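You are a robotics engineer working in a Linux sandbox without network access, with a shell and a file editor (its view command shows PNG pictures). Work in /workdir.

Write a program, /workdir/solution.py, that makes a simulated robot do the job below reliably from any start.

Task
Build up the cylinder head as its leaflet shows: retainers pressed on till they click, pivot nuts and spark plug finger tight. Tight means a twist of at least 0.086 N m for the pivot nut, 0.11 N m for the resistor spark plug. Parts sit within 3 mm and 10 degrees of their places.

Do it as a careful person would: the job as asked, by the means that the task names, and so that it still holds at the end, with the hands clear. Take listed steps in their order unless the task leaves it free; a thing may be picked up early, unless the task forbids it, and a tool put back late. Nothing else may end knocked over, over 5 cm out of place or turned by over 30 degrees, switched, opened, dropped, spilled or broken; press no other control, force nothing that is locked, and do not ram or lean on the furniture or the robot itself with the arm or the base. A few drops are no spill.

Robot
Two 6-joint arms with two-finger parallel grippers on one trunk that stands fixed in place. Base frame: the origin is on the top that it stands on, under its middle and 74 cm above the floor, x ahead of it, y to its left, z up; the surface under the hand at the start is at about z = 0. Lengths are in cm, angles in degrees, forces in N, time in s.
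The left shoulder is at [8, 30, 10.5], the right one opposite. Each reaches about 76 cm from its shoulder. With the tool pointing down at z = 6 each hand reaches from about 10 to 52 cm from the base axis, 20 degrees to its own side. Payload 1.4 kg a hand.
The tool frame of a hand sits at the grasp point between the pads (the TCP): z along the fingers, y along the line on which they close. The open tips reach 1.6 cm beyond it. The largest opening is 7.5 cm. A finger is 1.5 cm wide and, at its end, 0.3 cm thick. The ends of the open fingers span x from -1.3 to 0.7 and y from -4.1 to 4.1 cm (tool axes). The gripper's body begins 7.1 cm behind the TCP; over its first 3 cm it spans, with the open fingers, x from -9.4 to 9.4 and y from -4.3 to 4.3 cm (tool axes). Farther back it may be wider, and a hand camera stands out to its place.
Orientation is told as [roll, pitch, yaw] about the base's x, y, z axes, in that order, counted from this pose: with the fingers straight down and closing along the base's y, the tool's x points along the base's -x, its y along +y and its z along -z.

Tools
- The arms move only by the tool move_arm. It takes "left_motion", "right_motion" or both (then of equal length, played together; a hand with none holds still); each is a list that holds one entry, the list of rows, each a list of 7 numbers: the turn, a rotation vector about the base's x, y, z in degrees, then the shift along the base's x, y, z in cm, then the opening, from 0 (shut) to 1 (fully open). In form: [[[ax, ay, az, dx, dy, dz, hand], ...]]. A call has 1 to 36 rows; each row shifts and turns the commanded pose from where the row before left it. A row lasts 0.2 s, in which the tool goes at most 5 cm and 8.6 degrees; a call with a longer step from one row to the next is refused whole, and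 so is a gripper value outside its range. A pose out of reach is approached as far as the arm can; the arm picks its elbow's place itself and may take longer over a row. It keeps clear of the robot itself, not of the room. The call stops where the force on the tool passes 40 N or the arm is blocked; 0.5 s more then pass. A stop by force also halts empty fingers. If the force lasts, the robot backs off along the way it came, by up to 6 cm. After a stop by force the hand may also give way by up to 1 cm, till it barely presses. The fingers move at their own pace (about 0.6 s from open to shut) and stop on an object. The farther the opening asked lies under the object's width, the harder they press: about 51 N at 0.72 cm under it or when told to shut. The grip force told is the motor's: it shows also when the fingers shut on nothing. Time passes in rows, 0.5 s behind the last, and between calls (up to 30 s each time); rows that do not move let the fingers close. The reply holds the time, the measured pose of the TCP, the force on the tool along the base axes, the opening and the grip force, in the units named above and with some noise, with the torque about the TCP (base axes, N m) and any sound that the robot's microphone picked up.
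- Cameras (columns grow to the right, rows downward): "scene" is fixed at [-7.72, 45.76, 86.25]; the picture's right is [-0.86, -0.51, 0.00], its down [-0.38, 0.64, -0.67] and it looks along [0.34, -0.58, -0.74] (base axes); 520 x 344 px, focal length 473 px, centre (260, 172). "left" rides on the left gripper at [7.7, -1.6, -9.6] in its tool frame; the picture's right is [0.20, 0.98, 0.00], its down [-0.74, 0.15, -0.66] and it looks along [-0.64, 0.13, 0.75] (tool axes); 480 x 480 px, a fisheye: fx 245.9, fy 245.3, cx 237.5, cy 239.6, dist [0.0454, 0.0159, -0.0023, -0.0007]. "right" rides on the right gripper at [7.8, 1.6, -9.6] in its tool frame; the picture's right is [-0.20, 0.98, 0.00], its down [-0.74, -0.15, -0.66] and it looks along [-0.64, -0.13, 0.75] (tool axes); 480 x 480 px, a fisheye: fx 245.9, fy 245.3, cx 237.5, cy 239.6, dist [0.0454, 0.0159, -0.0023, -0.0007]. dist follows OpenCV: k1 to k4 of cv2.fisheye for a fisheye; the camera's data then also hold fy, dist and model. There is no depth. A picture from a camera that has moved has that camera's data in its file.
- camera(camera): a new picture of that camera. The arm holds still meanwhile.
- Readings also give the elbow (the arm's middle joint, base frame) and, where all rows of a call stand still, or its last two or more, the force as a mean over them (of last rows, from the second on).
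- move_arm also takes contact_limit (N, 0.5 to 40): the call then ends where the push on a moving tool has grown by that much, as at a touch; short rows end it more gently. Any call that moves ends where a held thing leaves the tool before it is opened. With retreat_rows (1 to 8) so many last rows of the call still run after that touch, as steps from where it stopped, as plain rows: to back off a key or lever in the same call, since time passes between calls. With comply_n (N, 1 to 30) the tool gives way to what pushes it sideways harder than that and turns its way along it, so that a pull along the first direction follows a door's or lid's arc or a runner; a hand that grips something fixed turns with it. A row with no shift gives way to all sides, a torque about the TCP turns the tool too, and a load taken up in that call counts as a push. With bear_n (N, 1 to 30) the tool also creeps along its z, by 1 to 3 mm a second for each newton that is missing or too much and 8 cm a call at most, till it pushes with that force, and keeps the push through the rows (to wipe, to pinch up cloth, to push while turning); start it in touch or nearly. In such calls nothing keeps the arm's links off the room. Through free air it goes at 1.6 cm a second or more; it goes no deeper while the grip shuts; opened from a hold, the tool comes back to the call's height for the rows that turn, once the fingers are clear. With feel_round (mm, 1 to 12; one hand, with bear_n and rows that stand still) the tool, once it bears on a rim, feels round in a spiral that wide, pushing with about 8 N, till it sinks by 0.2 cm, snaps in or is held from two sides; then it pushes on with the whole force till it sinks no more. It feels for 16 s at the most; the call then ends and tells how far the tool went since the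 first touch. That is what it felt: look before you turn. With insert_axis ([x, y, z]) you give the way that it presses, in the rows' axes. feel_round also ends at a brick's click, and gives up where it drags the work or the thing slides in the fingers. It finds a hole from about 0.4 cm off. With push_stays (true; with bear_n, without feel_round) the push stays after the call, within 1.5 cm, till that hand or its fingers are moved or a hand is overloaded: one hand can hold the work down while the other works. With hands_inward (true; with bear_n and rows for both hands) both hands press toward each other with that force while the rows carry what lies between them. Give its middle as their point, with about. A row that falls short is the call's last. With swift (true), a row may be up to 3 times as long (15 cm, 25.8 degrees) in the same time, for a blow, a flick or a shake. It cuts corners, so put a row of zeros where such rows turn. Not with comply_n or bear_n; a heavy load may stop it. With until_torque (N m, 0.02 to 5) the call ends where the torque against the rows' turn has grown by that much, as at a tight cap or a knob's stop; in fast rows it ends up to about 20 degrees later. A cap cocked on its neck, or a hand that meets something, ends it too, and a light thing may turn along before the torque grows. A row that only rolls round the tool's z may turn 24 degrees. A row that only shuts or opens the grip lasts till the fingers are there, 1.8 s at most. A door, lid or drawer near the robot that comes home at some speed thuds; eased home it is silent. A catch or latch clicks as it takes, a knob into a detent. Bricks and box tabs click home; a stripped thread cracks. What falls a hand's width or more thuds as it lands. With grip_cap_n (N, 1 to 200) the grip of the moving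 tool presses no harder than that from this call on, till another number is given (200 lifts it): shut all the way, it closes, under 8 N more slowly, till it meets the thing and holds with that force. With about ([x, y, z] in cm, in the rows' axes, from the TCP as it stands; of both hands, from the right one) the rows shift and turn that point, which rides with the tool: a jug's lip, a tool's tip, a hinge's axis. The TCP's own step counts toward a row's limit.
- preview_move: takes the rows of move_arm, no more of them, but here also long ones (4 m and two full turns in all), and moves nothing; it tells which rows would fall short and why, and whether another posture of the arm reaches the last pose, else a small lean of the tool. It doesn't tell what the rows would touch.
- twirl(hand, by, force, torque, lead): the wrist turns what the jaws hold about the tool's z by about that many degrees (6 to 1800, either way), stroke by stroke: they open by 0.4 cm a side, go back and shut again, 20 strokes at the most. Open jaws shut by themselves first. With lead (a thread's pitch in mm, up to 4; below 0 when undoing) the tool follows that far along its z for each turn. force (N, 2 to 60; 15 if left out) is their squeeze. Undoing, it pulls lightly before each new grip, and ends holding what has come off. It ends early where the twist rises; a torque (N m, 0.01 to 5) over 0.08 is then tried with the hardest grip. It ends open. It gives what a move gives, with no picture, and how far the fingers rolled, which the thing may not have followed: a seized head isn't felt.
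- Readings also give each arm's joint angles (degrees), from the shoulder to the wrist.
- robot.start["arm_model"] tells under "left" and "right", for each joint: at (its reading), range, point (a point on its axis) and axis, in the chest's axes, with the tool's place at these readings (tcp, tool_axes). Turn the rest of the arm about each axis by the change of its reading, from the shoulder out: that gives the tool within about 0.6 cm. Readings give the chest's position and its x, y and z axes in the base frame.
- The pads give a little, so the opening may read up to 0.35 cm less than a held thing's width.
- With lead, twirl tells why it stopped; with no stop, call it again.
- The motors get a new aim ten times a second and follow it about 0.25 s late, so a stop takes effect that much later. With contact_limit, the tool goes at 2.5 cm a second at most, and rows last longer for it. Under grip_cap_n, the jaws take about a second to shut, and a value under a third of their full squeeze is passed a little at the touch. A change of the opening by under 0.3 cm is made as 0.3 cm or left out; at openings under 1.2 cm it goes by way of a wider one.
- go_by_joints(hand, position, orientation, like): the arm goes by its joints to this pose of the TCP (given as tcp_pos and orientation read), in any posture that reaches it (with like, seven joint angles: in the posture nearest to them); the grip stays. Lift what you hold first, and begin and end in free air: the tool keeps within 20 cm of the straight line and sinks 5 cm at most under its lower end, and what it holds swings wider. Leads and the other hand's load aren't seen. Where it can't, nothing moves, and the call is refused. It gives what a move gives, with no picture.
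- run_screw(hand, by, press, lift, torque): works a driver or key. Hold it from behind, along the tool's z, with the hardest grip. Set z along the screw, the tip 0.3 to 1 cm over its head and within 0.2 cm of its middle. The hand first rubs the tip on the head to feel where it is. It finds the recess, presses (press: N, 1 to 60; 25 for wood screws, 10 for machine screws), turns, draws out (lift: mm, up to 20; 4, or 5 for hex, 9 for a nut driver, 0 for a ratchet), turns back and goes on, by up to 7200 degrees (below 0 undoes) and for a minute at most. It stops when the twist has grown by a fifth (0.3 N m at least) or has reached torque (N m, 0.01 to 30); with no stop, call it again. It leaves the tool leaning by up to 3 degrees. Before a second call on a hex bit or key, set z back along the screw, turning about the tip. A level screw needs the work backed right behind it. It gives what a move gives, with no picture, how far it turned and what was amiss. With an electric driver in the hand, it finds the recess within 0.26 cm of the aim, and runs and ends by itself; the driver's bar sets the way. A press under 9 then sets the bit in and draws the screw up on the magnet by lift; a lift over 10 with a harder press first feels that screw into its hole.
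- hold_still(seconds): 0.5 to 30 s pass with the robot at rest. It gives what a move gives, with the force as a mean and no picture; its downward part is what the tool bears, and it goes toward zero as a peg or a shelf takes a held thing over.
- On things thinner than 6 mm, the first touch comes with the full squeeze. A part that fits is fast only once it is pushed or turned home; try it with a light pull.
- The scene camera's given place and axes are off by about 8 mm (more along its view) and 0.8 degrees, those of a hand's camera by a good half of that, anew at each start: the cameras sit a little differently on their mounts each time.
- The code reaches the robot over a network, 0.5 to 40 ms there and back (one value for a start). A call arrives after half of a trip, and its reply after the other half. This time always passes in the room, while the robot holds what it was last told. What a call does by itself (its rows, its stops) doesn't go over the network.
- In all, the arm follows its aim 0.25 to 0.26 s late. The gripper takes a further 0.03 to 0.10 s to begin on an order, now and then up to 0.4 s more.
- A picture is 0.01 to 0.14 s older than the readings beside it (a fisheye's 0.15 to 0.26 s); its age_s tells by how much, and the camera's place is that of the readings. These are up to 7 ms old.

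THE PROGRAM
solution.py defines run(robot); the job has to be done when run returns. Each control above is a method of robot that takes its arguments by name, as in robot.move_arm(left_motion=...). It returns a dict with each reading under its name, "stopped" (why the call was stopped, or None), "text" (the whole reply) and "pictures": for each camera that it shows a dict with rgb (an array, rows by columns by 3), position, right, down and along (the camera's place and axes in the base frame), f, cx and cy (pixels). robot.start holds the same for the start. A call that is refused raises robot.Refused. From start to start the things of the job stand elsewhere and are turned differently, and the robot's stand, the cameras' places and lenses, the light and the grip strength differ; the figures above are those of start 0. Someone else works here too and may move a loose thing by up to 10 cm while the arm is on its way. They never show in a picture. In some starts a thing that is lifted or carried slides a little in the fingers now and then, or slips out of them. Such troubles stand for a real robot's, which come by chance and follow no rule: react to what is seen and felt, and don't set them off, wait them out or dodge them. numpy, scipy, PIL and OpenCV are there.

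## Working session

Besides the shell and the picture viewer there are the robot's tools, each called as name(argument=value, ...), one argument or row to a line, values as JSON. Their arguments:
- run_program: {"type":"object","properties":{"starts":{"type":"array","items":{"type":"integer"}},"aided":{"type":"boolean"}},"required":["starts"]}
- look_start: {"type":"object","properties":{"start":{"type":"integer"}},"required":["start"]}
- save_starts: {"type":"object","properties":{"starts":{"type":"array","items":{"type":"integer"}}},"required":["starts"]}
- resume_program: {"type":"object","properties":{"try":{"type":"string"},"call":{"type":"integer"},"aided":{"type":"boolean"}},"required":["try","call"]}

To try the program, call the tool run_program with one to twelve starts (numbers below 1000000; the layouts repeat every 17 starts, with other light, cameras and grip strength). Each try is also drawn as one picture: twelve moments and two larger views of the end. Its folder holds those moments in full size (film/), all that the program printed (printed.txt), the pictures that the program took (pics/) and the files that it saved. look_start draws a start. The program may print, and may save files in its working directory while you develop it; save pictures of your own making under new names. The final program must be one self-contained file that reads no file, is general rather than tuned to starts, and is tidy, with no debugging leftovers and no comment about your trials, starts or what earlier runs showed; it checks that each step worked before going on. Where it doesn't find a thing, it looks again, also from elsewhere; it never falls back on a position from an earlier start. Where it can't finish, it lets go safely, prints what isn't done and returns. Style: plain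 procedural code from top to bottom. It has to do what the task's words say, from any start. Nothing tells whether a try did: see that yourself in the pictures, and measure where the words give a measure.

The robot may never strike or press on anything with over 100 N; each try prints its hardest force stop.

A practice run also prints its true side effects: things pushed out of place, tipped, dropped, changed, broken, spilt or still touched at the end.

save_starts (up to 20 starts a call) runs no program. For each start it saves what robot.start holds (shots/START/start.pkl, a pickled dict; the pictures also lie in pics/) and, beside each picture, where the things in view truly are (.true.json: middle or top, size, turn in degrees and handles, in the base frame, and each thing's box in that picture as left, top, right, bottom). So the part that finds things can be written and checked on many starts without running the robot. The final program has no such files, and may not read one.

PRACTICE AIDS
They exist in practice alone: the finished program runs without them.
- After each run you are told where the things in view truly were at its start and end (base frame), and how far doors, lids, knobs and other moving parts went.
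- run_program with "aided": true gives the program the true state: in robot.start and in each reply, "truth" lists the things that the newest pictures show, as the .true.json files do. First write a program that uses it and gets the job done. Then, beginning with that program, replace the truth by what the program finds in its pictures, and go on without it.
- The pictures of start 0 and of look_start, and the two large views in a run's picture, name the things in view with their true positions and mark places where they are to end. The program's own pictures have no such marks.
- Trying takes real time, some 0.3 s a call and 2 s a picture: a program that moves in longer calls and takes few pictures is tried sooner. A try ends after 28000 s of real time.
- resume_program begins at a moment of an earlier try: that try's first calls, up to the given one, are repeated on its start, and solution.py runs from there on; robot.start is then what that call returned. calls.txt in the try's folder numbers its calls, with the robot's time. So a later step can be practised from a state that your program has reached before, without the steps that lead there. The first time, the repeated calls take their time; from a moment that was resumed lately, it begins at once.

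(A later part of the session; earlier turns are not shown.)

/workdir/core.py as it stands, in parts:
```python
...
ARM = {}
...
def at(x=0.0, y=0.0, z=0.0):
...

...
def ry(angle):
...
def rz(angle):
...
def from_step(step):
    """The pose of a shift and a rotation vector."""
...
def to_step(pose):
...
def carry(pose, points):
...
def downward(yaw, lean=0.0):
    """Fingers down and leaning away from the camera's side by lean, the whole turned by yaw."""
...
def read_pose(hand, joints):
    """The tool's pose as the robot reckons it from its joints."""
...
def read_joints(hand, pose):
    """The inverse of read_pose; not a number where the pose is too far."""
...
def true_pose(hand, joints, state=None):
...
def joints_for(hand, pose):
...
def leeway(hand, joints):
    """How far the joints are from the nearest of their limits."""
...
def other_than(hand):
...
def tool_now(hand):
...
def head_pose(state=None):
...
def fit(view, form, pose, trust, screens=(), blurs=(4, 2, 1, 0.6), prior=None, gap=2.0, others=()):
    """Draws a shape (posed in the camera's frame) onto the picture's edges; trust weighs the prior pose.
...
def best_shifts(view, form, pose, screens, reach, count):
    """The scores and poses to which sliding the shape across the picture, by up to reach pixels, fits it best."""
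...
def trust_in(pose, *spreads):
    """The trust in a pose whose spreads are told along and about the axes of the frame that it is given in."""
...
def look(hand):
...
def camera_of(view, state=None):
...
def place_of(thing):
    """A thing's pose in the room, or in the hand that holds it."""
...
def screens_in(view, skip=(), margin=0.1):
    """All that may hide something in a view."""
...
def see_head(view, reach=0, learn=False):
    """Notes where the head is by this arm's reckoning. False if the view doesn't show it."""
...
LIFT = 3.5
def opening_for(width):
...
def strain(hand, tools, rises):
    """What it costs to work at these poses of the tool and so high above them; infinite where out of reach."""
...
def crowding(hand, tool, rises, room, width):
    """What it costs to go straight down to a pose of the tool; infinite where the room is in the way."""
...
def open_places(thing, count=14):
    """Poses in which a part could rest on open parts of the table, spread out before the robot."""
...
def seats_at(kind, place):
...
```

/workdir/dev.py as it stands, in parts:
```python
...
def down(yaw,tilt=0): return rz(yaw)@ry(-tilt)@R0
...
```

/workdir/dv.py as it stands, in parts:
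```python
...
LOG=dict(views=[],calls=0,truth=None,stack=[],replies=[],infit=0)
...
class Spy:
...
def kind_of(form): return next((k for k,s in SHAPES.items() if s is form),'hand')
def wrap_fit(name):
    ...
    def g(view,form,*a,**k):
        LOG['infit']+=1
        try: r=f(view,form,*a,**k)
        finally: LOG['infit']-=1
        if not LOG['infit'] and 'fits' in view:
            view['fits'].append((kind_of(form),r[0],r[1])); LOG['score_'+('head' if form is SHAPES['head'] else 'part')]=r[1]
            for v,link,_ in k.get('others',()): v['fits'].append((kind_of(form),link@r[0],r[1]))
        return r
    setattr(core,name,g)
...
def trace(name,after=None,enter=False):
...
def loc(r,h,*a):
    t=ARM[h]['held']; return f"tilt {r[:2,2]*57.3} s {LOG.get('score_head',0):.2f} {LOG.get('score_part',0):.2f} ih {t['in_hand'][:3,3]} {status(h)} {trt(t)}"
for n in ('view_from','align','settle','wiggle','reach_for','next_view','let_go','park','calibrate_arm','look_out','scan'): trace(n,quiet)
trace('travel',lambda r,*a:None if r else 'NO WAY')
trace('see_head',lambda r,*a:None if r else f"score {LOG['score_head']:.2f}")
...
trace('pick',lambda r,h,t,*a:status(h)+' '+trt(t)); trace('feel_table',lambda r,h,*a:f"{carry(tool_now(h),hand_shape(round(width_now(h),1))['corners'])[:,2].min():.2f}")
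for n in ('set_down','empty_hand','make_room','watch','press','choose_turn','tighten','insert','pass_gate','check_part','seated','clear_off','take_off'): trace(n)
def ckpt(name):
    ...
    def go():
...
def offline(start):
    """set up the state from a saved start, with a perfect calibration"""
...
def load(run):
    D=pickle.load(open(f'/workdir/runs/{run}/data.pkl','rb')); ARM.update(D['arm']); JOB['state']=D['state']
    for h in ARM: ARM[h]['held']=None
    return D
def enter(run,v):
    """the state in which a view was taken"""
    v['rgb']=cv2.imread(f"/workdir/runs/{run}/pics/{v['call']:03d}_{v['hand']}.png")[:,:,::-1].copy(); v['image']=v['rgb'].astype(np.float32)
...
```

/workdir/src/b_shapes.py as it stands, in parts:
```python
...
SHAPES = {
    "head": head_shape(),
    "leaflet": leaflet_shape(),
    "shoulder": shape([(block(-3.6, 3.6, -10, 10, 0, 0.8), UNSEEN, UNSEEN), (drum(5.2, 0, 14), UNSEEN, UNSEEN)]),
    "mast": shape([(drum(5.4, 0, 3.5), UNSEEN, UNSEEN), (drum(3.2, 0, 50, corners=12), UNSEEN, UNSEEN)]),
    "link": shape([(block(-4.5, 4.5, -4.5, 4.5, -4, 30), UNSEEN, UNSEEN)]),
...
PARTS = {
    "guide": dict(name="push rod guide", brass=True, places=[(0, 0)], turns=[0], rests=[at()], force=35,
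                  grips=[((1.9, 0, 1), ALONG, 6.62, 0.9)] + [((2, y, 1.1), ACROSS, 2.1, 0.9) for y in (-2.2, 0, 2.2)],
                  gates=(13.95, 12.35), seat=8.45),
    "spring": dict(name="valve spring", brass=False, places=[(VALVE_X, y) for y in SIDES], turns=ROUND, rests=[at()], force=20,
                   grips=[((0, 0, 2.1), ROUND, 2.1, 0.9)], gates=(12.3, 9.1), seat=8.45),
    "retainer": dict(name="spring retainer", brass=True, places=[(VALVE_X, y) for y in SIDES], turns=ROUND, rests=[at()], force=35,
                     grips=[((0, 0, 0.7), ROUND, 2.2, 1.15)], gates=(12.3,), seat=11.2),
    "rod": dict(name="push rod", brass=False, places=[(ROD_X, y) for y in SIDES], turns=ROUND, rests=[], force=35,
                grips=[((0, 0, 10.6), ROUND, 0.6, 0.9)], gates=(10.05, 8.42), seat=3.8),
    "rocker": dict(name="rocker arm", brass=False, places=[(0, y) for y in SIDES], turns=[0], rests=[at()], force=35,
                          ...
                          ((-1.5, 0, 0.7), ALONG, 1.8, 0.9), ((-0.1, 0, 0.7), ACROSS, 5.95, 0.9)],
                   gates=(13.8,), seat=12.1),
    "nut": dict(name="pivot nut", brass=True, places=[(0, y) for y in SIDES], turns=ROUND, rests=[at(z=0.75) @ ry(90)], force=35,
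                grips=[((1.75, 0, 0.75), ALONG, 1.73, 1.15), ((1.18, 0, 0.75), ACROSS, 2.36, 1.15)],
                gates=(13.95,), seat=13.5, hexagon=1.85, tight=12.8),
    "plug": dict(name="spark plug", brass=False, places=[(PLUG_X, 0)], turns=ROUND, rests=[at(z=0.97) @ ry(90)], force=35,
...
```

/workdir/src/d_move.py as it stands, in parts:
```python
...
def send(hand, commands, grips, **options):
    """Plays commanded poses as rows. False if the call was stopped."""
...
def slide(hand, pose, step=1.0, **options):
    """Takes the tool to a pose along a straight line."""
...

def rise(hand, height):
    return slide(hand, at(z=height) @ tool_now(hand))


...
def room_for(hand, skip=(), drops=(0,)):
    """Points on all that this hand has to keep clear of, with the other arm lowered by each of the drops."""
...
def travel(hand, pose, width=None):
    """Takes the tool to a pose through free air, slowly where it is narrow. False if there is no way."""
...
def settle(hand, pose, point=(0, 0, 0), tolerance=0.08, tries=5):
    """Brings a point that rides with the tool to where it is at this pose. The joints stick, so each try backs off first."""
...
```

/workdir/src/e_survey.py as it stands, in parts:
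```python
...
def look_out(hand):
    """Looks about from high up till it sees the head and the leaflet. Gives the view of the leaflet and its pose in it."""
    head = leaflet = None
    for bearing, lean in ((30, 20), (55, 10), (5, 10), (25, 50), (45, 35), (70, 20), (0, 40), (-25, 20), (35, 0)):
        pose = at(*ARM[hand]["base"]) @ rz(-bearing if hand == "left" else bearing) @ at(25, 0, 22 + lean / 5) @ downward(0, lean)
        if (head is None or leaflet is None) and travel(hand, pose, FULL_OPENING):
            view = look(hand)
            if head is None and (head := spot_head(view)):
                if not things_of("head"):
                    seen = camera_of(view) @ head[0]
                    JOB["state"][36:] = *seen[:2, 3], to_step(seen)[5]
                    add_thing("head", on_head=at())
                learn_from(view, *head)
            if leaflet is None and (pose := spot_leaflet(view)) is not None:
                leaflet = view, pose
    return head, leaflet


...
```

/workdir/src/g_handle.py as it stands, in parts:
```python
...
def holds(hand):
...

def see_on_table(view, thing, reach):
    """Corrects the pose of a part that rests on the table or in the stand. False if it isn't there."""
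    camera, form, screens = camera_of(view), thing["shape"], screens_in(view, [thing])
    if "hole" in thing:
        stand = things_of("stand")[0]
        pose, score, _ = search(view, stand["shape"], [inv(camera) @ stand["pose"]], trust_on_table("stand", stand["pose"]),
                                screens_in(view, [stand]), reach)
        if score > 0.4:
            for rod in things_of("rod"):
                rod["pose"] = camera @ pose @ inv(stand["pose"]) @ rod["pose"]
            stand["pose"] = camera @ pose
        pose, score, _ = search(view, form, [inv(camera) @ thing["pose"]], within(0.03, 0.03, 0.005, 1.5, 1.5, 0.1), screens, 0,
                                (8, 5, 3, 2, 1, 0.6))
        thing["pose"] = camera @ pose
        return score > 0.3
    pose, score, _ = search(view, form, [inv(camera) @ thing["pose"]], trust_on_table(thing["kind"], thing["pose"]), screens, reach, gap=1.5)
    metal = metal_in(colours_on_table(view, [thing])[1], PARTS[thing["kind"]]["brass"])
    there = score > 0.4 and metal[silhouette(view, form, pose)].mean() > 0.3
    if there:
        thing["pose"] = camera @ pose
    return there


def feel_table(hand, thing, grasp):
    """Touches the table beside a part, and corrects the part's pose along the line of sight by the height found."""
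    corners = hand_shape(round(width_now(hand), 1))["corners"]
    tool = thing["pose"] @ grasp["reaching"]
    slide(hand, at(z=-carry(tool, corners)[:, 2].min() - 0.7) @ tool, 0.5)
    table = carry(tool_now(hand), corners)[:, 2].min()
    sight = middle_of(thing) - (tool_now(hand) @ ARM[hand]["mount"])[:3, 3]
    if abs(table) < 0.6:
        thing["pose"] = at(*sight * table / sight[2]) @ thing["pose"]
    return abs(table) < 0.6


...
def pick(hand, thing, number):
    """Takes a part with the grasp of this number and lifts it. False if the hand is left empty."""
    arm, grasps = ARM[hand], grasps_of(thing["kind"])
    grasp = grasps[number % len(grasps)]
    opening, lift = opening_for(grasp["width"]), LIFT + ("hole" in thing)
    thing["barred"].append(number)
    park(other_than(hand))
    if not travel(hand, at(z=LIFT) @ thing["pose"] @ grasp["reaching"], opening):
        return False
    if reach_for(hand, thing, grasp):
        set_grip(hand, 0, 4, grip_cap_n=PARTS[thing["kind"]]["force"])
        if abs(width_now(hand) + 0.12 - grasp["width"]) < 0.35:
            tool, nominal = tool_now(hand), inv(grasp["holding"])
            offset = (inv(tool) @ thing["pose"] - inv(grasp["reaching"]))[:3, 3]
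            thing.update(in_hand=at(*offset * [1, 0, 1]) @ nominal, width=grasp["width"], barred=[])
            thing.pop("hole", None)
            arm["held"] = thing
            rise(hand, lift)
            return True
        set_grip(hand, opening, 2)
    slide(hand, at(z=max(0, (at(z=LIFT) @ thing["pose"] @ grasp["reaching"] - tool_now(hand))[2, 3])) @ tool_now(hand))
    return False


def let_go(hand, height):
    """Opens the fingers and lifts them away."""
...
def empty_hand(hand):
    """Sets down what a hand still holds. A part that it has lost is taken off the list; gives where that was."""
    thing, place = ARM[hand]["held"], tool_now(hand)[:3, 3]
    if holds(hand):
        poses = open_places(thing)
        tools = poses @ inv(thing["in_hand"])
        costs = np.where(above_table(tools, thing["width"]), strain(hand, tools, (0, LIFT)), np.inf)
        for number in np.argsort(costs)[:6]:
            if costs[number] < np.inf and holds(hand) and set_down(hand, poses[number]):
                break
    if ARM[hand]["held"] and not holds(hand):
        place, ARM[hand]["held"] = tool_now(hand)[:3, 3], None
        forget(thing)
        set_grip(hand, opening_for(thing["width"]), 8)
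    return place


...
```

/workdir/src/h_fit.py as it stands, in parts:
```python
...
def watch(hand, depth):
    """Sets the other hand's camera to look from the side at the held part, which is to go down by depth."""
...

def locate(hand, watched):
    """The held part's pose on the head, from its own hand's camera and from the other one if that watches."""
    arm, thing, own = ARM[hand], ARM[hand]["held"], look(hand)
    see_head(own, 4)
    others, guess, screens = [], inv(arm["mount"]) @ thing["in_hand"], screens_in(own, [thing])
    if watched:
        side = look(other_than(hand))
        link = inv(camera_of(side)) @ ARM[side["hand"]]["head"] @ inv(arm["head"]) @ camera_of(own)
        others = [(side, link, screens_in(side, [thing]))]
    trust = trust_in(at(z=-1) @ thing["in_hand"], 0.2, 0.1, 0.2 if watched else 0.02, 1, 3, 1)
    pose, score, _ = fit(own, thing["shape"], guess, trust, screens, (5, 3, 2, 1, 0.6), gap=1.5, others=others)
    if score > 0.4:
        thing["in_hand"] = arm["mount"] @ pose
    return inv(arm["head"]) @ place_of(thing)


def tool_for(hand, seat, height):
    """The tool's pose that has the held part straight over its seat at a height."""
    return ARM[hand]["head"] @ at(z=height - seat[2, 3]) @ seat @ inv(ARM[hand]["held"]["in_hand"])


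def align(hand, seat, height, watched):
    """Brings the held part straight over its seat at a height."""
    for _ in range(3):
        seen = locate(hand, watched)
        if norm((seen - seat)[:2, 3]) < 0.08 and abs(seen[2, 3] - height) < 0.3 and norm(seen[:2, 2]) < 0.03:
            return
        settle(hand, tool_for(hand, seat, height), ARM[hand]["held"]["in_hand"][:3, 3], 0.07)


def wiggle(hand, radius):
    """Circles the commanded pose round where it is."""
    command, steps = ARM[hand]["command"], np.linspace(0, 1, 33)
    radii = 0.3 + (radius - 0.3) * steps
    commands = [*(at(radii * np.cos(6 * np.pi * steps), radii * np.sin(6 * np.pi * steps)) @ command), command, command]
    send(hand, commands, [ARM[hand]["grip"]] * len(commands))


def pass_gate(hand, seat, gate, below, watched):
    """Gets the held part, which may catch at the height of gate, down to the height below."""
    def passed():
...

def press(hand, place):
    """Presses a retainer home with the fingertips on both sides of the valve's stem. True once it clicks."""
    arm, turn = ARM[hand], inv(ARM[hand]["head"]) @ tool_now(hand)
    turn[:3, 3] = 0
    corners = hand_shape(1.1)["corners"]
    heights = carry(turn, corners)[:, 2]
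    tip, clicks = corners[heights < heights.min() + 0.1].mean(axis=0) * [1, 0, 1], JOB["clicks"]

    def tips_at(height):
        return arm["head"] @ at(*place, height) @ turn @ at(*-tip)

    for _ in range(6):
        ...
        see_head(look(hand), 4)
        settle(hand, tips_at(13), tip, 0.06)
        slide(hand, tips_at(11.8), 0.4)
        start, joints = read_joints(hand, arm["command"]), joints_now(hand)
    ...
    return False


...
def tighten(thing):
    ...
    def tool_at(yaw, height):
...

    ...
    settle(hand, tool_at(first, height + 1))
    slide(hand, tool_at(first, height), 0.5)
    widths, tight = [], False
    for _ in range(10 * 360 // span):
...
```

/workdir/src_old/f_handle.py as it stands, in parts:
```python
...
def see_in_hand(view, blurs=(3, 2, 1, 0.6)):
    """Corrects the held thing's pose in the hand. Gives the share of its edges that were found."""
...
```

```bash
cd /workdir && python3 - <<'EOF'
import re
def sub(f,a,b,n=1):
    s=open('src/'+f).read(); assert s.count(a)>=1,(f,a); open('src/'+f,'w').write(s.replace(a,b) if n==0 else s.replace(a,b,n))
sub('d_move.py','''def rise(hand, height):''','''def lower(hand, depth):
    """Takes the commanded pose straight down, so that the tool keeps the line on which it has settled."""
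    command = true_pose(hand, read_joints(hand, ARM[hand]["command"]))
    path = joints_for(hand, at(z=-np.r_[np.linspace(0, depth, int(abs(depth) / 0.35) + 2)[1:], depth]) @ command)
    path = path[np.cumprod(leeway(hand, path) > -2) > 0]
    send(hand, read_pose(hand, path), [ARM[hand]["grip"]] * len(path))


def rise(hand, height):''')
sub('b_shapes.py','gates=(13.95, 12.35), seat','gates=(13.95, 12.35, 9.05), seat')
sub('b_shapes.py','gates=(12.3,), seat','gates=(12.3, 11.8), seat')
sub('b_shapes.py','gates=(10.05, 8.42), seat','gates=(10.05, 8.42, 4.6), seat')
sub('b_shapes.py','gates=(13.8,), seat','gates=(13.8, 12.75), seat')
sub('b_shapes.py','gates=(13.95,), seat','gates=(14.0,), seat')
s=open('src/h_fit.py').read()
a=s.index('def locate'); b=s.index('def press')
s=s[:a]+'''def locate(hand, watched):
    """The held part's pose on the head, from its own hand's camera and from the other one if that watches."""
    own, others = look(hand), []
    see_head(own, 4)
    if watched:
        side = look(other_than(hand))
        link = inv(camera_of(side)) @ ARM[side["hand"]]["head"] @ inv(ARM[hand]["head"]) @ camera_of(own)
        others = [(side, link, screens_in(side, [ARM[hand]["held"]]))]
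    see_in_hand(own, others)
    return held_on_head(hand)


def held_on_head(hand):
    return inv(ARM[hand]["head"]) @ place_of(ARM[hand]["held"])


def tool_for(hand, seat, height):
    """The tool's pose that has the held part straight over its seat at a height."""
    return ARM[hand]["head"] @ at(z=height - seat[2, 3]) @ seat @ inv(ARM[hand]["held"]["in_hand"])


def align(hand, seat, height, watched):
    """Brings the held part straight over its seat at a height."""
    for attempt in range(4):
        seen = locate(hand, watched)
        if attempt and norm((seen - seat)[:2, 3]) < 0.08 and abs(seen[2, 3] - height) < 0.3 and norm(seen[:2, 2]) < 0.03:
            return
        if holds(hand):
            settle(hand, tool_for(hand, seat, height), ARM[hand]["held"]["in_hand"][:3, 3], 0.07)


def wiggle(hand, radius):
    """Circles the commanded pose round where it is."""
    command, steps = ARM[hand]["command"], np.linspace(0, 1, 33)
    radii = 0.3 + (radius - 0.3) * steps
    commands = [*(at(radii * np.cos(6 * np.pi * steps), radii * np.sin(6 * np.pi * steps)) @ command), command, command]
    send(hand, commands, [ARM[hand]["grip"]] * len(commands))


def pass_gates(hand, seat, watched):
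    """Lowers the aligned part past each height at which it may catch, wiggling it where it does. True once it is down."""
    height = held_on_head(hand)[2, 3]
    for gate in PARTS[ARM[hand]["held"]["kind"]]["gates"]:
        lower(hand, height - (gate - 0.9))
        height = gate - 0.9
        for radius in (0.7, 0.9, None):
            seen = locate(hand, watched)
            if not holds(hand) or norm((seen - seat)[:2, 3]) > 0.6 or norm(seen[:2, 2]) > 0.2:
                return False
            if seen[2, 3] < gate - 0.28:
                break
            if radius is None:
                return False
            wiggle(hand, radius)
    return True


def insert(hand, place):
    """Lowers the held part onto its seat and lets it go. False, with the part lifted off again, if it doesn't get there."""
    arm, thing = ARM[hand], ARM[hand]["held"]
    part, seats = PARTS[thing["kind"]], seats_at(thing["kind"], place)
    hover, room = part["gates"][0] + 0.55, room_for(hand, drops=())
    tools, rises = head_pose() @ seats @ inv(thing["in_hand"]), (0, hover - part["seat"] + 1)
    costs = [cost + crowding(hand, tool, rises, room, opening_for(thing["width"])) if cost < np.inf else cost
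             for cost, tool in zip(strain(hand, tools, rises), tools)]
    seat, arm["head"] = seats[np.argmin(costs)], head_pose()
    if not travel(hand, tool_for(hand, seat, hover + 1)) or not holds(hand):
        return False
    see_head(look(hand), 8, learn=True)
    watched = watch(hand, hover - part["seat"] + 1)
    for _ in range(5):
        align(hand, seat, hover, watched)
        if holds(hand) and pass_gates(hand, seat, watched):
            thing["on_head"] = at(z=-2.8) @ seat if thing["kind"] == "rod" else seat
            let_go(hand, max(hover - part["seat"], 2.5))
            return True
        slide(hand, at(z=hover + 1 - held_on_head(hand)[2, 3]) @ tool_now(hand), 0.5)
        if not holds(hand) or strain(hand, tool_for(hand, seat, part["seat"]), rises) == np.inf:
            break
    return False


'''+s[b:]
s=s.replace("slide(hand, tips_at(11.8), 0.4)","lower(hand, 1.2)").replace("    slide(hand, tool_at(first, height), 0.5)\n","    lower(hand, 1)\n")
open('src/h_fit.py','w').write(s)
sub('g_handle.py','''def see_on_table(''','''def see_in_hand(view, others=()):
    """Corrects the pose of the held part, which may slide along the pads and swing between them."""
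    mount, thing = ARM[view["hand"]]["mount"], ARM[view["hand"]]["held"]
    form, screens, gripped = thing["shape"], screens_in(view, [thing]), at(z=-1) @ thing["gripped"]
    slid = from_step(to_step(at(z=-1) @ thing["in_hand"] @ inv(gripped)) * [1, 0, 1, 0, 1, 0])
    trust, last = trust_in(slid @ gripped, 0.2, 0.06, 0.2 if others else 0.03, 0.7, 3, 0.7), inv(mount) @ at(z=1) @ slid @ gripped
    pose, score, _ = fit(view, form, last, trust, screens, (3, 2, 1, 0.6), gap=1.5, others=others)
    guesses = [inv(mount) @ at(z=1) @ slid @ at(z=shift) @ ry(swing) @ gripped
               for swing in range(-36, 37, 12) for shift in ((-0.5, 0, 0.5, 1) if others else (0,))]
    starts = sorted((start for guess in guesses for start in best_shifts(view, form, guess, screens, 15, 1)), key=lambda start: -start[0])
    for _, start in starts[:3]:
        slid = from_step(to_step(at(z=-1) @ mount @ start @ inv(gripped)) * [1, 0, 1, 0, 1, 0])
        other = fit(view, form, start, trust, screens, (5, 3, 2, 1, 0.6), inv(mount) @ at(z=1) @ slid @ gripped, 1.5, others)
        if other[1] > score + 0.08:
            pose, score = other[:2]
    if score > 0.35:
        thing["in_hand"] = mount @ pose
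    return score


def see_on_table(''')
sub('g_handle.py','''    slide(hand, at(z=-carry(tool, corners)[:, 2].min() - 0.7) @ tool, 0.5)
''','''    lower(hand, carry(tool_now(hand), corners)[:, 2].min() + 0.6)
''')
sub('g_handle.py','''    tool = thing["pose"] @ grasp["reaching"]
    lower(''','''    lower(''')
sub('g_handle.py','def feel_table(hand, thing, grasp)','def feel_table(hand, thing)')
sub('g_handle.py','feel_table(hand, thing, grasp)','feel_table(hand, thing)')
sub('g_handle.py','''            thing.update(in_hand=at(*offset * [1, 0, 1]) @ nominal, width=grasp["width"], barred=[])''','''            gripped = at(*offset * [1, 0, 1]) @ nominal
            thing.update(in_hand=gripped, gripped=gripped, width=grasp["width"], barred=[])''')
sub('g_handle.py','''        poses = open_places(thing)
        tools = poses @ inv(thing["in_hand"])
''','''        poses = open_places(thing)
        askew = poses @ inv(thing["gripped"]) @ thing["in_hand"]
        poses = np.r_[poses, at(z=-carry(askew, thing["shape"]["corners"])[..., 2].min(axis=-1)) @ askew]
        tools = poses @ inv(thing["in_hand"])
''')
sub('g_handle.py','''strain(hand, tools, (0, LIFT)), np.inf)
''','''strain(hand, tools, (0, LIFT)), np.inf)
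        costs[len(askew):] += 10
''')
sub('e_survey.py','''((30, 20), (55, 10), (5, 10), (25, 50), (45, 35), (70, 20), (0, 40), (-25, 20), (35, 0))''','''((30, 25), (25, 55), (55, 25), (5, 25), (45, 45), (0, 50), (75, 25), (-25, 25), (40, 35))''')
sub('e_survey.py','at(25, 0, 22 + lean / 5)','at(26, 0, 20 + lean / 5)')
s=open('dv.py').read()
s=s.replace("'pass_gate',","'pass_gates',").replace("""            view['fits'].append((kind_of(form),r[0],r[1])); LOG['score_'+('head' if form is SHAPES['head'] else 'part')]=r[1]
            for v,link,_ in k.get('others',()): v['fits'].append((kind_of(form),link@r[0],r[1]))
""","""            if 'see_in_hand' not in LOG['stack']: view['fits'].append((kind_of(form),r[0],r[1])); LOG['score_'+('head' if form is SHAPES['head'] else 'part')]=r[1]
""").replace("trace('travel',","""def in_hand(r,view,others=()):
    a=ARM[view['hand']]; pose=inv(a['mount'])@a['held']['in_hand']; LOG['score_part']=r
    for v,link,_ in [(view,np.eye(4),0),*others]: v['fits'].append((a['held']['kind'],link@pose,r))
trace('see_in_hand',in_hand)
trace('travel',""").replace("ih {t['in_hand'][:3,3]}","ih {to_step(at(z=-1)@t['in_hand']@inv(at(z=-1)@t['gripped']))[[0,1,2,4]]}")
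open('dv.py','w').write(s)
EOF
./build.sh; cat > t1.py <<'EOF'
from dv import *
offline(6)
for bearing,lean in ((30, 25), (25, 55), (55, 25), (5, 25), (45, 45), (0, 50), (75, 25), (-25, 25), (40, 35)):
    pose = at(*ARM['left']["base"]) @ rz(-bearing) @ at(26, 0, 20 + lean / 5) @ downward(0, lean); q=joints_for('left',pose); print(q,leeway('left',q))
print(ARM['left']['limits'])
D=load('028_start6')
P={p['call']:p for p in D['pics']}
t0=time.time()
for c in (58,63,69,72,75,94,97,122,150,153,188):
    own=enter('028_start6',P[c]); side=enter('028_start6',P[c+1]); th=ARM['left']['held']
    if c==58: G=th['in_hand']; I=G
    th['gripped']=G; th['in_hand']=I
    link = inv(camera_of(side)) @ ARM[side["hand"]]["head"] @ inv(ARM['left']["head"]) @ camera_of(own)
    s=core.see_in_hand(own,[(side,link,screens_in(side,[th]))]); I=th['in_hand']; r=held_on_head('left'); print(c,round(s,2),r[:3,3],r[:2,2]*57.3,to_step(at(z=-1)@I@inv(at(z=-1)@G)),time.time()-t0)
EOF
OMP_NUM_THREADS=1 python3 t1.py
```

```text
[-30.02  -9.38  70.73  93.64   0.01  -0.02] 8.130469002984682
[-25.04 -30.38  83.56  71.82   0.03  -0.02] 29.958216615316275
[-55.02  -9.38  70.73  93.64   0.01  -0.02] 8.13046900298471
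[-5.02 -9.38 70.73 93.64  0.01 -0.02] 8.130469002984682
[-45.03 -23.62  78.76  79.86   0.02  -0.02] 21.917280450627857
[ -0.03 -27.04  81.1   75.94   0.03  -0.02] 25.83620659201665
[-75.02  -9.38  70.73  93.64   0.01  -0.02] 8.130469002984682
[24.98 -9.38 70.73 93.64  0.01 -0.02] 8.130469002984682
[-40.03 -16.6   74.48  87.11   0.02  -0.02] 14.660655980386863
[[-173.01  147.99]
 [ -88.    118.  ]
 [ -11.78  161.22]
 [ -74.22  101.78]
 [ -88.     88.  ]
 [-118.01  117.99]][ WARN:0@0.263] global loadsave.cpp:275 findDecoder imread_('/workdir/runs/028_start6/pics/058_left.png'): can't open/read file: check file path/integrity
Traceback (most recent call last):
  File "/workdir/t1.py", line 10, in <module>
    own=enter('028_start6',P[c]); side=enter('028_start6',P[c+1]); th=ARM['left']['held']
  File "/workdir/dv.py", line 150, in enter
    v['rgb']=cv2.imread(f"/workdir/runs/{run}/pics/{v['call']:03d}_{v['hand']}.png")[:,:,::-1].copy(); v['image']=v['rgb'].astype(np.float32)
             ~~~~~~~~~~~~~~~~~~~~~~~~~~~~~~~~~~~~~~~~~~~~~~~~~~~~~~~~~~~~~~~~~~~~~~~^^^^^^^^^^
TypeError: 'NoneType' object is not subscriptable
```

```bash
cd /workdir && ls runs/028_start6/pics | grep png | sed -n '4,40p' | tr '\n' ' '; sed -n '50,64p' runs/028_start6/calls.txt | tr '\n' ';'; ls runs/028_start6/pics | wc -l;  python3 -c "
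import pickle
D=pickle.load(open('runs/028_start6/data.pkl','rb')); print([p['call'] for p in D['pics']][:40]); print([(r[0],r[1],r[3]['time_s']) for r in D['replies']][:64:8])"; head -12 runs/028_start6/calls.txt
```

```text
010_left.png 013_left.png 015_left.png 018_left.png 020_left.png 023_left.png 025_left.png 027_left.png 031_right.png 034_right.png 036_right.png 039_right.png 041_right.png 044_right.png 046_right.png 049_right.png 053_right.png 057_left.png 059_left.png 061_left.png 063_left.png 068_left.png 071_right.png 072_left.png 073_right.png 078_left.png 079_right.png 081_left.png 082_right.png 084_left.png 085_right.png 088_left.png 089_right.png 091_left.png 092_right.png 099_left.png 100_right.png 50 97.0 s move_arm;51 97.0 s camera;52 99.1 s move_arm;53 100.7 s move_arm;54 104.3 s move_arm;55 104.3 s camera;56 109.7 s move_arm;57 109.8 s camera;58 109.9 s camera;59 110.0 s camera;60 112.2 s move_arm;61 114.3 s move_arm;62 116.4 s move_arm;63 116.4 s camera;64 116.5 s camera;564
[0, 0, 8, 10, 12, 14, 16, 18, 20, 22, 25, 27, 29, 31, 33, 35, 37, 39, 42, 45, 47, 49, 51, 55, 57, 58, 59, 63, 64, 66, 67, 69, 70, 72, 73, 75, 76, 82, 83, 89]
1 0.8 s go_by_joints
2 3.0 s move_arm
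3 5.6 s move_arm
4 6.3 s go_by_joints
5 8.8 s move_arm
6 11.4 s move_arm
7 14.4 s move_arm
8 14.4 s camera
9 18.5 s move_arm
10 18.6 s camera
11 21.7 s move_arm
12 21.7 s cameraTraceback (most recent call last):
  File "<string>", line 3, in <module>
    D=pickle.load(open('runs/028_start6/data.pkl','rb')); print([p['call'] for p in D['pics']][:40]); print([(r[0],r[1],r[3]['time_s']) for r in D['replies']][:64:8])
                                                                                                                        ~~~~^^^^^^^^^^
KeyError: 'time_s'
```

```bash
cd /workdir && python3 - <<'EOF'
s=open('dv.py').read()
s=s.replace("""    for h in ARM: ARM[h]['held']=None
    return D""","""    for h in ARM: ARM[h]['held']=None
    files=sorted((f for f in os.listdir(f'/workdir/runs/{run}/pics') if f.endswith('png') and not f.startswith('000')),key=lambda f:int(f.split('_')[0]))
    for p,f in zip([p for p in D['pics'] if p['call']][::-1],files[::-1]): p['file']=f
    return D""").replace("""{v['call']:03d}_{v['hand']}.png""","{v['file']}")
open('dv.py','w').write(s)
EOF
sed -i '2,5d' t1.py; wc -l runs/028_start6/calls.txt; tail -3 runs/028_start6/calls.txt; OMP_NUM_THREADS=1 python3 t1.py
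```

```text
650 runs/028_start6/calls.txt
648 934.1 s move_arm
649 934.1 s camera
650 936.8 s move_arm
58 0.77 [-0.   -0.17 15.27] [0.23 0.14] [-0.05  0.01  0.15  0.32  0.39  0.34] 0.3894772529602051
63 0.8 [-0.01  0.01 14.45] [ 0.02 -0.6 ] [-0.04  0.01  0.14 -0.2   0.32  0.25] 0.746863603591919
69 0.75 [-0.16 -0.06 12.51] [-0.89  2.8 ] [-0.02  0.01  0.12 -0.62  1.87  0.43] 1.0956144332885742
72 0.77 [0.12 0.   9.12] [9.04 0.26] [-0.03  0.04 -0.   -0.91  8.53  1.3 ] 1.3839752674102783
75 0.74 [ 0.02  0.03 11.71] [12.96 -1.77] [ 0.    0.04  0.04 -1.8  10.75  1.5 ] 1.7311251163482666
94 0.77 [ 0.06 -0.07 12.12] [21.18  1.82] [ 0.08 -0.07 -0.36 -0.39 49.24  0.84] 2.0326783657073975
97 0.75 [ 0.15 -0.07 11.97] [27.68  0.98] [-0.03 -0.03 -0.46 -0.55 56.57  0.54] 2.327378988265991
122 0.72 [ 1.2  -1.6  13.63] [17.45  7.52] [-0.21  0.06 -0.38 -0.75 61.75 -0.27] 2.6512324810028076
150 0.79 [ 1.16 -0.51 11.91] [46.06  4.41] [-0.64 -0.   -0.71 -0.08 97.21 -0.05] 2.9271128177642822
153 0.79 [ 0.6  -0.55 11.8 ] [48.45  3.78] [-0.8   0.03 -0.88 -0.05 99.64  0.69] 3.1846442222595215
188 0.84 [ 0.51 -0.32 11.4 ] [47.81  1.52] [ -0.93   0.08  -0.81   0.38 101.25   0.24] 3.4021122455596924
```

run_program(
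  starts=[0,1,2,3,4,5,6,7,9,10,11,12],
  aided=true,
)

```text
start 0: the program ran to its end; ended at 455 s after 224 calls; force stops 1, the hardest at 44 N; side effects: none; picture: runs/029_start0/film.png
truly, at the start (base frame, cm): push rod guide middle [18.5, -20.9, 0.8], turned 128.0 degrees; valve spring middle [11.9, 1.8, 1.5], turned 93.0 degrees; push rod middle [36.1, -19.7, 6.1], turned -90.0 degrees; rocker arm middle [34.9, 7.4, 0.9], turned -61.0 degrees; valve spring middle [18.5, -4.7, 1.5], turned -126.0 degrees; push rod middle [36.1, -24.1, 6.1], turned -90.0 degrees; rocker arm middle [25.6, -28.9, 0.9], turned -12.0 degrees; spring retainer middle [43.2, -18.2, 0.5], turned 29.0 degrees; pivot nut middle [8.5, -3.3, 0.8], turned 129.0 degrees; spring retainer middle [37.0, 14.4, 0.5], turned -1.0 degrees; pivot nut middle [45.9, -27.5, 0.8], turned 19.0 degrees; resistor spark plug middle [42.7, -9.3, 0.9], turned -6.0 degrees; cylinder head leaflet middle [61.7, -1.3, 13.3], turned -89.0 degrees
truly, at the end (base frame, cm): push rod guide middle [33.0, -3.9, 9.3], turned -89.0 degrees; valve spring middle [12.1, -3.5, 1.5], turned 99.0 degrees; push rod middle [36.1, -19.7, 6.1], turned -90.0 degrees; rocker arm middle [34.9, 7.4, 0.9], turned -61.0 degrees; valve spring middle [18.1, -4.5, 1.5], turned -127.0 degrees; push rod middle [36.1, -24.1, 6.1], turned -90.0 degrees; rocker arm middle [25.6, -28.9, 0.9], turned -12.0 degrees; spring retainer middle [43.2, -18.2, 0.5], turned 29.0 degrees; pivot nut middle [8.5, -3.3, 0.8], turned 129.0 degrees; spring retainer middle [37.0, 14.4, 0.5], turned -1.0 degrees; pivot nut middle [45.9, -27.5, 0.8], turned 19.0 degrees; resistor spark plug middle [42.7, -9.3, 0.9],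 turned -6.0 degrees
[18.2, -4.6, 1.5] y-129.0 t0 z[0.0, 3.0] 
[186] pick right spring 533 -> False F [0.1, 0.3, -0.9] w 3.19 T[18.1, -4.5, 1.5] y-127.0 t0 z[0.0, 3.0] 
[195] survey (spring) [19.39 -5.14  2.53] -> None 
      rocker [36.32  6.88  0.84] 1.64 T[34.9, 7.4, 0.9] y-61.0 t0 z[0.0, 1.7]
      plug [43.82 -9.63  0.97] 1.62 T[42.7, -9.3, 0.9] y-6.0 t91 z[-0.6, 2.4]
      retainer [ 44.4  -18.47   0.45] 1.77 T[43.2, -18.2, 0.5] y29.0 t0 z[0.0, 0.9]
      retainer [38.66 14.03  0.45] 1.71 T[37.0, 14.4, 0.5] y-1.0 t0 z[0.0, 0.9]
      rocker [ 26.54 -29.28   0.84] 1.59 T[25.6, -28.9, 0.9] y-12.0 t0 z[0.0, 1.7]
      nut [ 9.45 -3.02  0.75] 1.57 T[8.5, -3.3, 0.8] y129.0 t90 z[0.0, 1.5]
      nut [ 47.16 -28.11   0.75] 1.59 T[45.9, -27.5, 0.8] y19.0 t90 z[0.0, 1.5]
      spring [15.18 -4.    1.5 ] 1.54 T[13.7, -3.9, 1.5] y93.0 t0 z[0.0, 3.0]
      spring [19.36 -4.85  1.5 ] 1.52 T[18.1, -4.5, 1.5] y-127.0 t0 z[0.0, 3.0] (3s)
[195] choose_move spring (-2.50,-2.10) -> (4.90,right,533,None) at [15.18 -4.    1.5 ] lean 15 tilt 0 w 2.1 
[195] choose_move spring (-2.50,-2.10) -> (4.93,right,480,None) at [19.36 -4.85  1.5 ] lean 20 tilt 0 w 2.1 
[197]   see_on_table right spring 25 -> True 0.63 [15.12 -3.91  1.5 ] 
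[199]   see_on_table right spring 6 -> True 0.52 [15.32 -3.63  1.5 ] 
[205]   feel_table right spring -> True 0.09 
[206]   see_on_table right spring 4 -> True 0.58 [15.17 -3.95  1.59] 
[208]   see_on_table right spring 4 -> True 0.55 [15.08 -4.21  1.59] 
[209] pick right spring 533 -> False F [0.2, 0.8, -1.3] w 3.28 T[13.1, -3.8, 1.5] y99.0 t0 z[0.0, 3.0] 
[209] choose_move spring (-2.50,-2.10) -> (4.90,right,515,None) at [15.08 -4.21  1.59] lean 15 tilt 0 w 2.1 
[209] choose_move spring (-2.50,-2.10) -> (4.93,right,480,None) at [19.36 -4.85  1.5 ] lean 20 tilt 0 w 2.1 
[211]   see_on_table right spring 25 -> True 0.56 [14.51 -3.67  1.59] 
[213]   see_on_table right spring 6 -> True 0.60 [14.41 -3.62  1.59] 
[219]   feel_table right spring -> True 0.11 
[220]   see_on_table right spring 4 -> True 0.52 [14.34 -3.87  1.7 ] 
[222]   see_on_table right spring 4 -> True 0.54 [13.96 -4.17  1.7 ] 
[223] pick right spring 515 -> False F [0.5, 0.6, -0.9] w 3.28 T[12.1, -3.5, 1.5] y99.0 t0 z[0.0, 3.0] 
[223] empty_hand left -> [21.5  48.27 24.4 ]  
[223] empty_hand right -> [13.26 -2.82  5.8 ]  
Not done: valve spring, valve spring, spring retainer, spring retainer, push rod, push rod, rocker arm, rocker arm, pivot nut, pivot nut, spark plug
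END calls 224 pics 77 t 454.8 cpu 50

start 1: the program ran to its end; ended at 713 s after 429 calls; force stops 0; side effects: none; picture: runs/029_start1/film.png
truly, at the start (base frame, cm): push rod guide middle [26.9, 3.1, 0.8], turned 12.0 degrees; valve spring middle [38.3, 35.2, 1.5], turned 62.0 degrees; push rod middle [41.1, 0.3, 6.1], turned -90.0 degrees; rocker arm middle [27.1, -20.9, 0.9], turned -8.0 degrees; valve spring middle [21.6, 8.5, 1.5], turned 169.0 degrees; push rod middle [41.1, -4.1, 6.1], turned -90.0 degrees; rocker arm middle [49.3, -2.1, 0.9], turned 144.0 degrees; spring retainer middle [39.2, 30.5, 0.5], turned -66.0 degrees; pivot nut middle [46.9, -9.3, 0.8], turned 4.0 degrees; spring retainer middle [47.7, 10.2, 0.5], turned -22.0 degrees; pivot nut middle [36.6, -21.7, 0.8], turned -42.0 degrees; resistor spark plug middle [48.8, 18.3, 0.9], turned -171.0 degrees; cylinder head leaflet middle [65.0, 20.7, 13.3], turned -90.0 degrees
truly, at the end (base frame, cm): push rod guide middle [38.0, 16.0, 9.3], turned -90.0 degrees; valve spring middle [34.5, 18.1, 10.0], turned 47.0 degrees; push rod middle [41.1, 0.3, 6.1], turned -90.0 degrees; rocker arm middle [27.1, -20.9, 0.9], turned -8.0 degrees; valve spring middle [34.5, 13.9, 10.0], turned -133.0 degrees; push rod middle [41.1, -4.1, 6.1], turned -90.0 degrees; rocker arm middle [49.3, -2.1, 0.9], turned 144.0 degrees; spring retainer middle [34.5, 13.9, 11.6], turned -68.0 degrees; spring retainer middle [47.7, 10.2, 0.5], turned -22.0 degrees; pivot nut middle [36.6, -21.7, 0.8], turned -42.0 degrees; resistor spark plug middle [48.8, 18.3, 0.9], turned -171.0 degrees
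T[47.7, 10.2, 0.5] y-22.0 t0 z[0.0, 0.9] 
[388] choose_move retainer (-2.50,2.10) -> (5.16,left,318,None) at [47.7  11.67  1.58] lean 20 tilt 0 w 2.2 
[390]   see_on_table left retainer 25 -> True 0.71 [47.8  11.65  1.58] 
[392]   see_on_table left retainer 6 -> True 0.69 [47.75 11.57  1.58] 
[398]   feel_table left retainer -> True 0.12 
[399]   see_on_table left retainer 4 -> True 0.43 [48.3  12.48  1.7 ] 
[401]   see_on_table left retainer 4 -> True 0.60 [47.72 12.55  1.7 ] 
[402] pick left retainer 318 -> False F [-4.0, -0.1, -0.9] w 3.4 T[47.7, 10.2, 0.5] y-22.0 t0 z[0.0, 0.9] 
[402] choose_move retainer (-2.50,2.10) -> (4.79,left,353,None) at [47.72 12.55  1.7 ] lean 15 tilt 0 w 2.2 
[404]   see_on_table left retainer 25 -> True 0.52 [47.18 11.33  1.7 ] 
[406]   see_on_table left retainer 6 -> True 0.50 [47.26 11.57  1.7 ] 
[410]   feel_table left retainer -> True 0.32 
[411]   see_on_table left retainer 4 -> True 0.46 [46.69 11.93  2.02] 
[413]   see_on_table left retainer 4 -> False 0.39 [46.69 11.93  2.02] T[47.7, 10.2, 0.5] y-22.0 t0 z[0.0, 0.9] 
[414] pick left retainer 353 -> False F [-3.3, 1.3, -1.4] w 3.4 T[47.7, 10.2, 0.5] y-22.0 t0 z[0.0, 0.9] 
[416] survey (retainer) [46.69 11.93  2.02] -> None 
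      plug [48.72 18.5   0.97] 1.63 T[48.8, 18.3, 0.9] y-171.0 t92 z[-0.1, 2.0]
      rocker [48.96 -1.9   0.84] 1.68 T[49.3, -2.1, 0.9] y144.0 t0 z[0.0, 1.7]
      nut [ 36.05 -21.75   0.75] 1.64 T[36.6, -21.7, 0.8] y-42.0 t90 z[0.0, 1.5]
      nut [46.58 -9.19  0.75] 1.60 T[36.6, -21.7, 0.8] y-42.0 t90 z[0.0, 1.5]
      rocker [ 26.8  -20.9    0.84] 1.62 T[27.1, -20.9, 0.9] y-8.0 t0 z[0.0, 1.7]
      retainer [47.56 10.56  0.45] 1.75 T[47.7, 10.2, 0.5] y-22.0 t0 z[0.0, 0.9] 
[416] choose_move retainer (-2.50,2.10) -> (4.78,left,47,None) at [47.56 10.56  0.45] lean 15 tilt 0 w 2.2 
[418]   see_on_table left retainer 25 -> True 0.81 [47.62 10.43  0.45] 
[420]   see_on_table left retainer 6 -> True 0.81 [47.63 10.43  0.45] 
[424]   feel_table left retainer -> True 0.11 
[425]   see_on_table left retainer 4 -> True 0.76 [47.33 10.24  0.56] 
[427]   see_on_table left retainer 4 -> True 0.81 [47.41 10.28  0.56] 
[428] pick left retainer 47 -> False F [-5.9, 2.3, -1.5] w 3.42 T[47.7, 10.2, 0.5] y-22.0 t0 z[0.0, 0.9] 
[428] empty_hand left -> [48.65  9.91  6.42]  
[429] empty_hand right -> [ 21.01 -48.41  23.91]  
Not done: spring retainer, push rod, push rod, rocker arm, rocker arm, pivot nut, pivot nut, spark plug
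END calls 429 pics 158 t 712.7 cpu 53

start 2: the program ran to its end; ended at 1380 s after 814 calls; force stops 0; side effects: none; picture: runs/029_start2/film.png
truly, at the start (base frame, cm): push rod guide middle [19.4, 1.0, 0.8], turned -97.0 degrees; valve spring middle [41.3, 31.9, 1.5], turned -130.0 degrees; push rod middle [41.1, -9.7, 6.1], turned -90.0 degrees; rocker arm middle [54.4, -15.9, 0.9], turned -11.0 degrees; valve spring middle [47.4, 3.1, 1.5], turned -11.0 degrees; push rod middle [41.1, -14.1, 6.1], turned -90.0 degrees; rocker arm middle [22.3, 16.6, 0.9], turned -42.0 degrees; spring retainer middle [34.7, 20.8, 0.5], turned -170.0 degrees; pivot nut middle [36.6, -4.4, 0.8], turned 9.0 degrees; spring retainer middle [41.1, 18.3, 0.5], turned 123.0 degrees; pivot nut middle [49.6, -4.2, 0.8], turned 124.0 degrees; resistor spark plug middle [24.2, -3.5, 0.9], turned 33.0 degrees; cylinder head leaflet middle [65.4, 13.9, 13.3], turned -82.0 degrees
truly, at the end (base frame, cm): push rod guide middle [38.0, 6.0, 9.3], turned -89.0 degrees; valve spring middle [34.5, 3.9, 10.0], turned -129.0 degrees; push rod middle [38.9, 8.1, 6.7], turned -19.0 degrees; rocker arm middle [36.9, 8.1, 13.0], turned -90.0 degrees; valve spring middle [34.5, 8.1, 10.0], turned 64.0 degrees; push rod middle [39.0, 3.9, 6.7], turned -120.0 degrees; rocker arm middle [36.9, 3.9, 12.9], turned -90.0 degrees; spring retainer middle [34.5, 3.9, 11.6], turned -171.0 degrees; pivot nut middle [37.0, 8.1, 14.7], turned 79.0 degrees; spring retainer middle [34.5, 8.1, 11.6], turned 110.0 degrees; pivot nut middle [37.0, 3.9, 13.9], turned 134.0 degrees; resistor spark plug middle [24.2, -3.5, 0.9], turned 33.0 degrees
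able right nut -> True -0.00 
[772]   see_on_table right nut 4 -> True 0.45 [29.72 -6.07  0.74] 
[774]   see_on_table right nut 4 -> True 0.42 [29.86 -6.15  0.74] 
[776] pick right nut 312 -> True F [-0.1, -0.6, -1.3] w 1.63 T[30.8, -5.7, 4.1] y35.0 t90 z[3.3, 4.8] 
[780]  watch right 2.05 -> True  
[782]   locate right True -> [ 0.25  2.23 15.1 ] tilt [-4.99  0.28] s 0.81 0.70 ih [-0.23 -0.02  0.24  4.8 ] F [0.1, 0.5, -0.2] w 1.63 T[37.2, 8.3, 16.4] y75.0 t0 z[15.3, 17.6] 
[787]   locate right True -> [-0.15  2.28 14.54] tilt [-0.69  0.03] s 0.84 0.72 ih [-0.22 -0.01  0.24  5.42] F [0.7, 2.1, 0.7] w 1.63 T[36.9, 8.4, 15.9] y75.0 t5 z[14.6, 17.1] 
[794]   locate right True -> [-0.05  2.07 14.86] tilt [-0.24 -0.83] s 0.84 0.70 ih [-0.22 -0.02  0.26  5.47] F [-0.2, -1.2, 0.2] w 1.63 T[37.0, 8.2, 16.2] y74.0 t6 z[15.0, 17.4] 
[799]   locate right True -> [ 0.02  2.13 14.33] tilt [0.74 0.04] s 0.83 0.73 ih [-0.24 -0.02  0.26  4.96] F [0.0, 3.1, 0.3] w 1.63 T[37.1, 8.2, 15.7] y75.0 t6 z[14.4, 16.9] 
[802]   locate right True -> [ 0.02  2.05 13.33] tilt [3.57 0.05] s 0.83 0.80 ih [-0.36 -0.03  0.36  1.79] F [-0.3, 3.0, 1.1] w 1.63 T[37.1, 8.1, 14.9] y76.0 t7 z[13.6, 16.1] 
[802]  pass_gates right [ 0.   2.1 13.5] True -> True  
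[804] insert right (0,2.10) -> True  
[804]  choose_turn nut -> (1.87,left,25,20,120)  
[805]    ! move_arm tighten/park/travel ['right hand out of reach, approached as far as the arm can: row 13 (row 13: the arm would meet the other arm; short by 1.1 cm and 2.0 degrees)']
[806]   travel right [ 21.43 -48.38  24.  ] -> False NO WAY 
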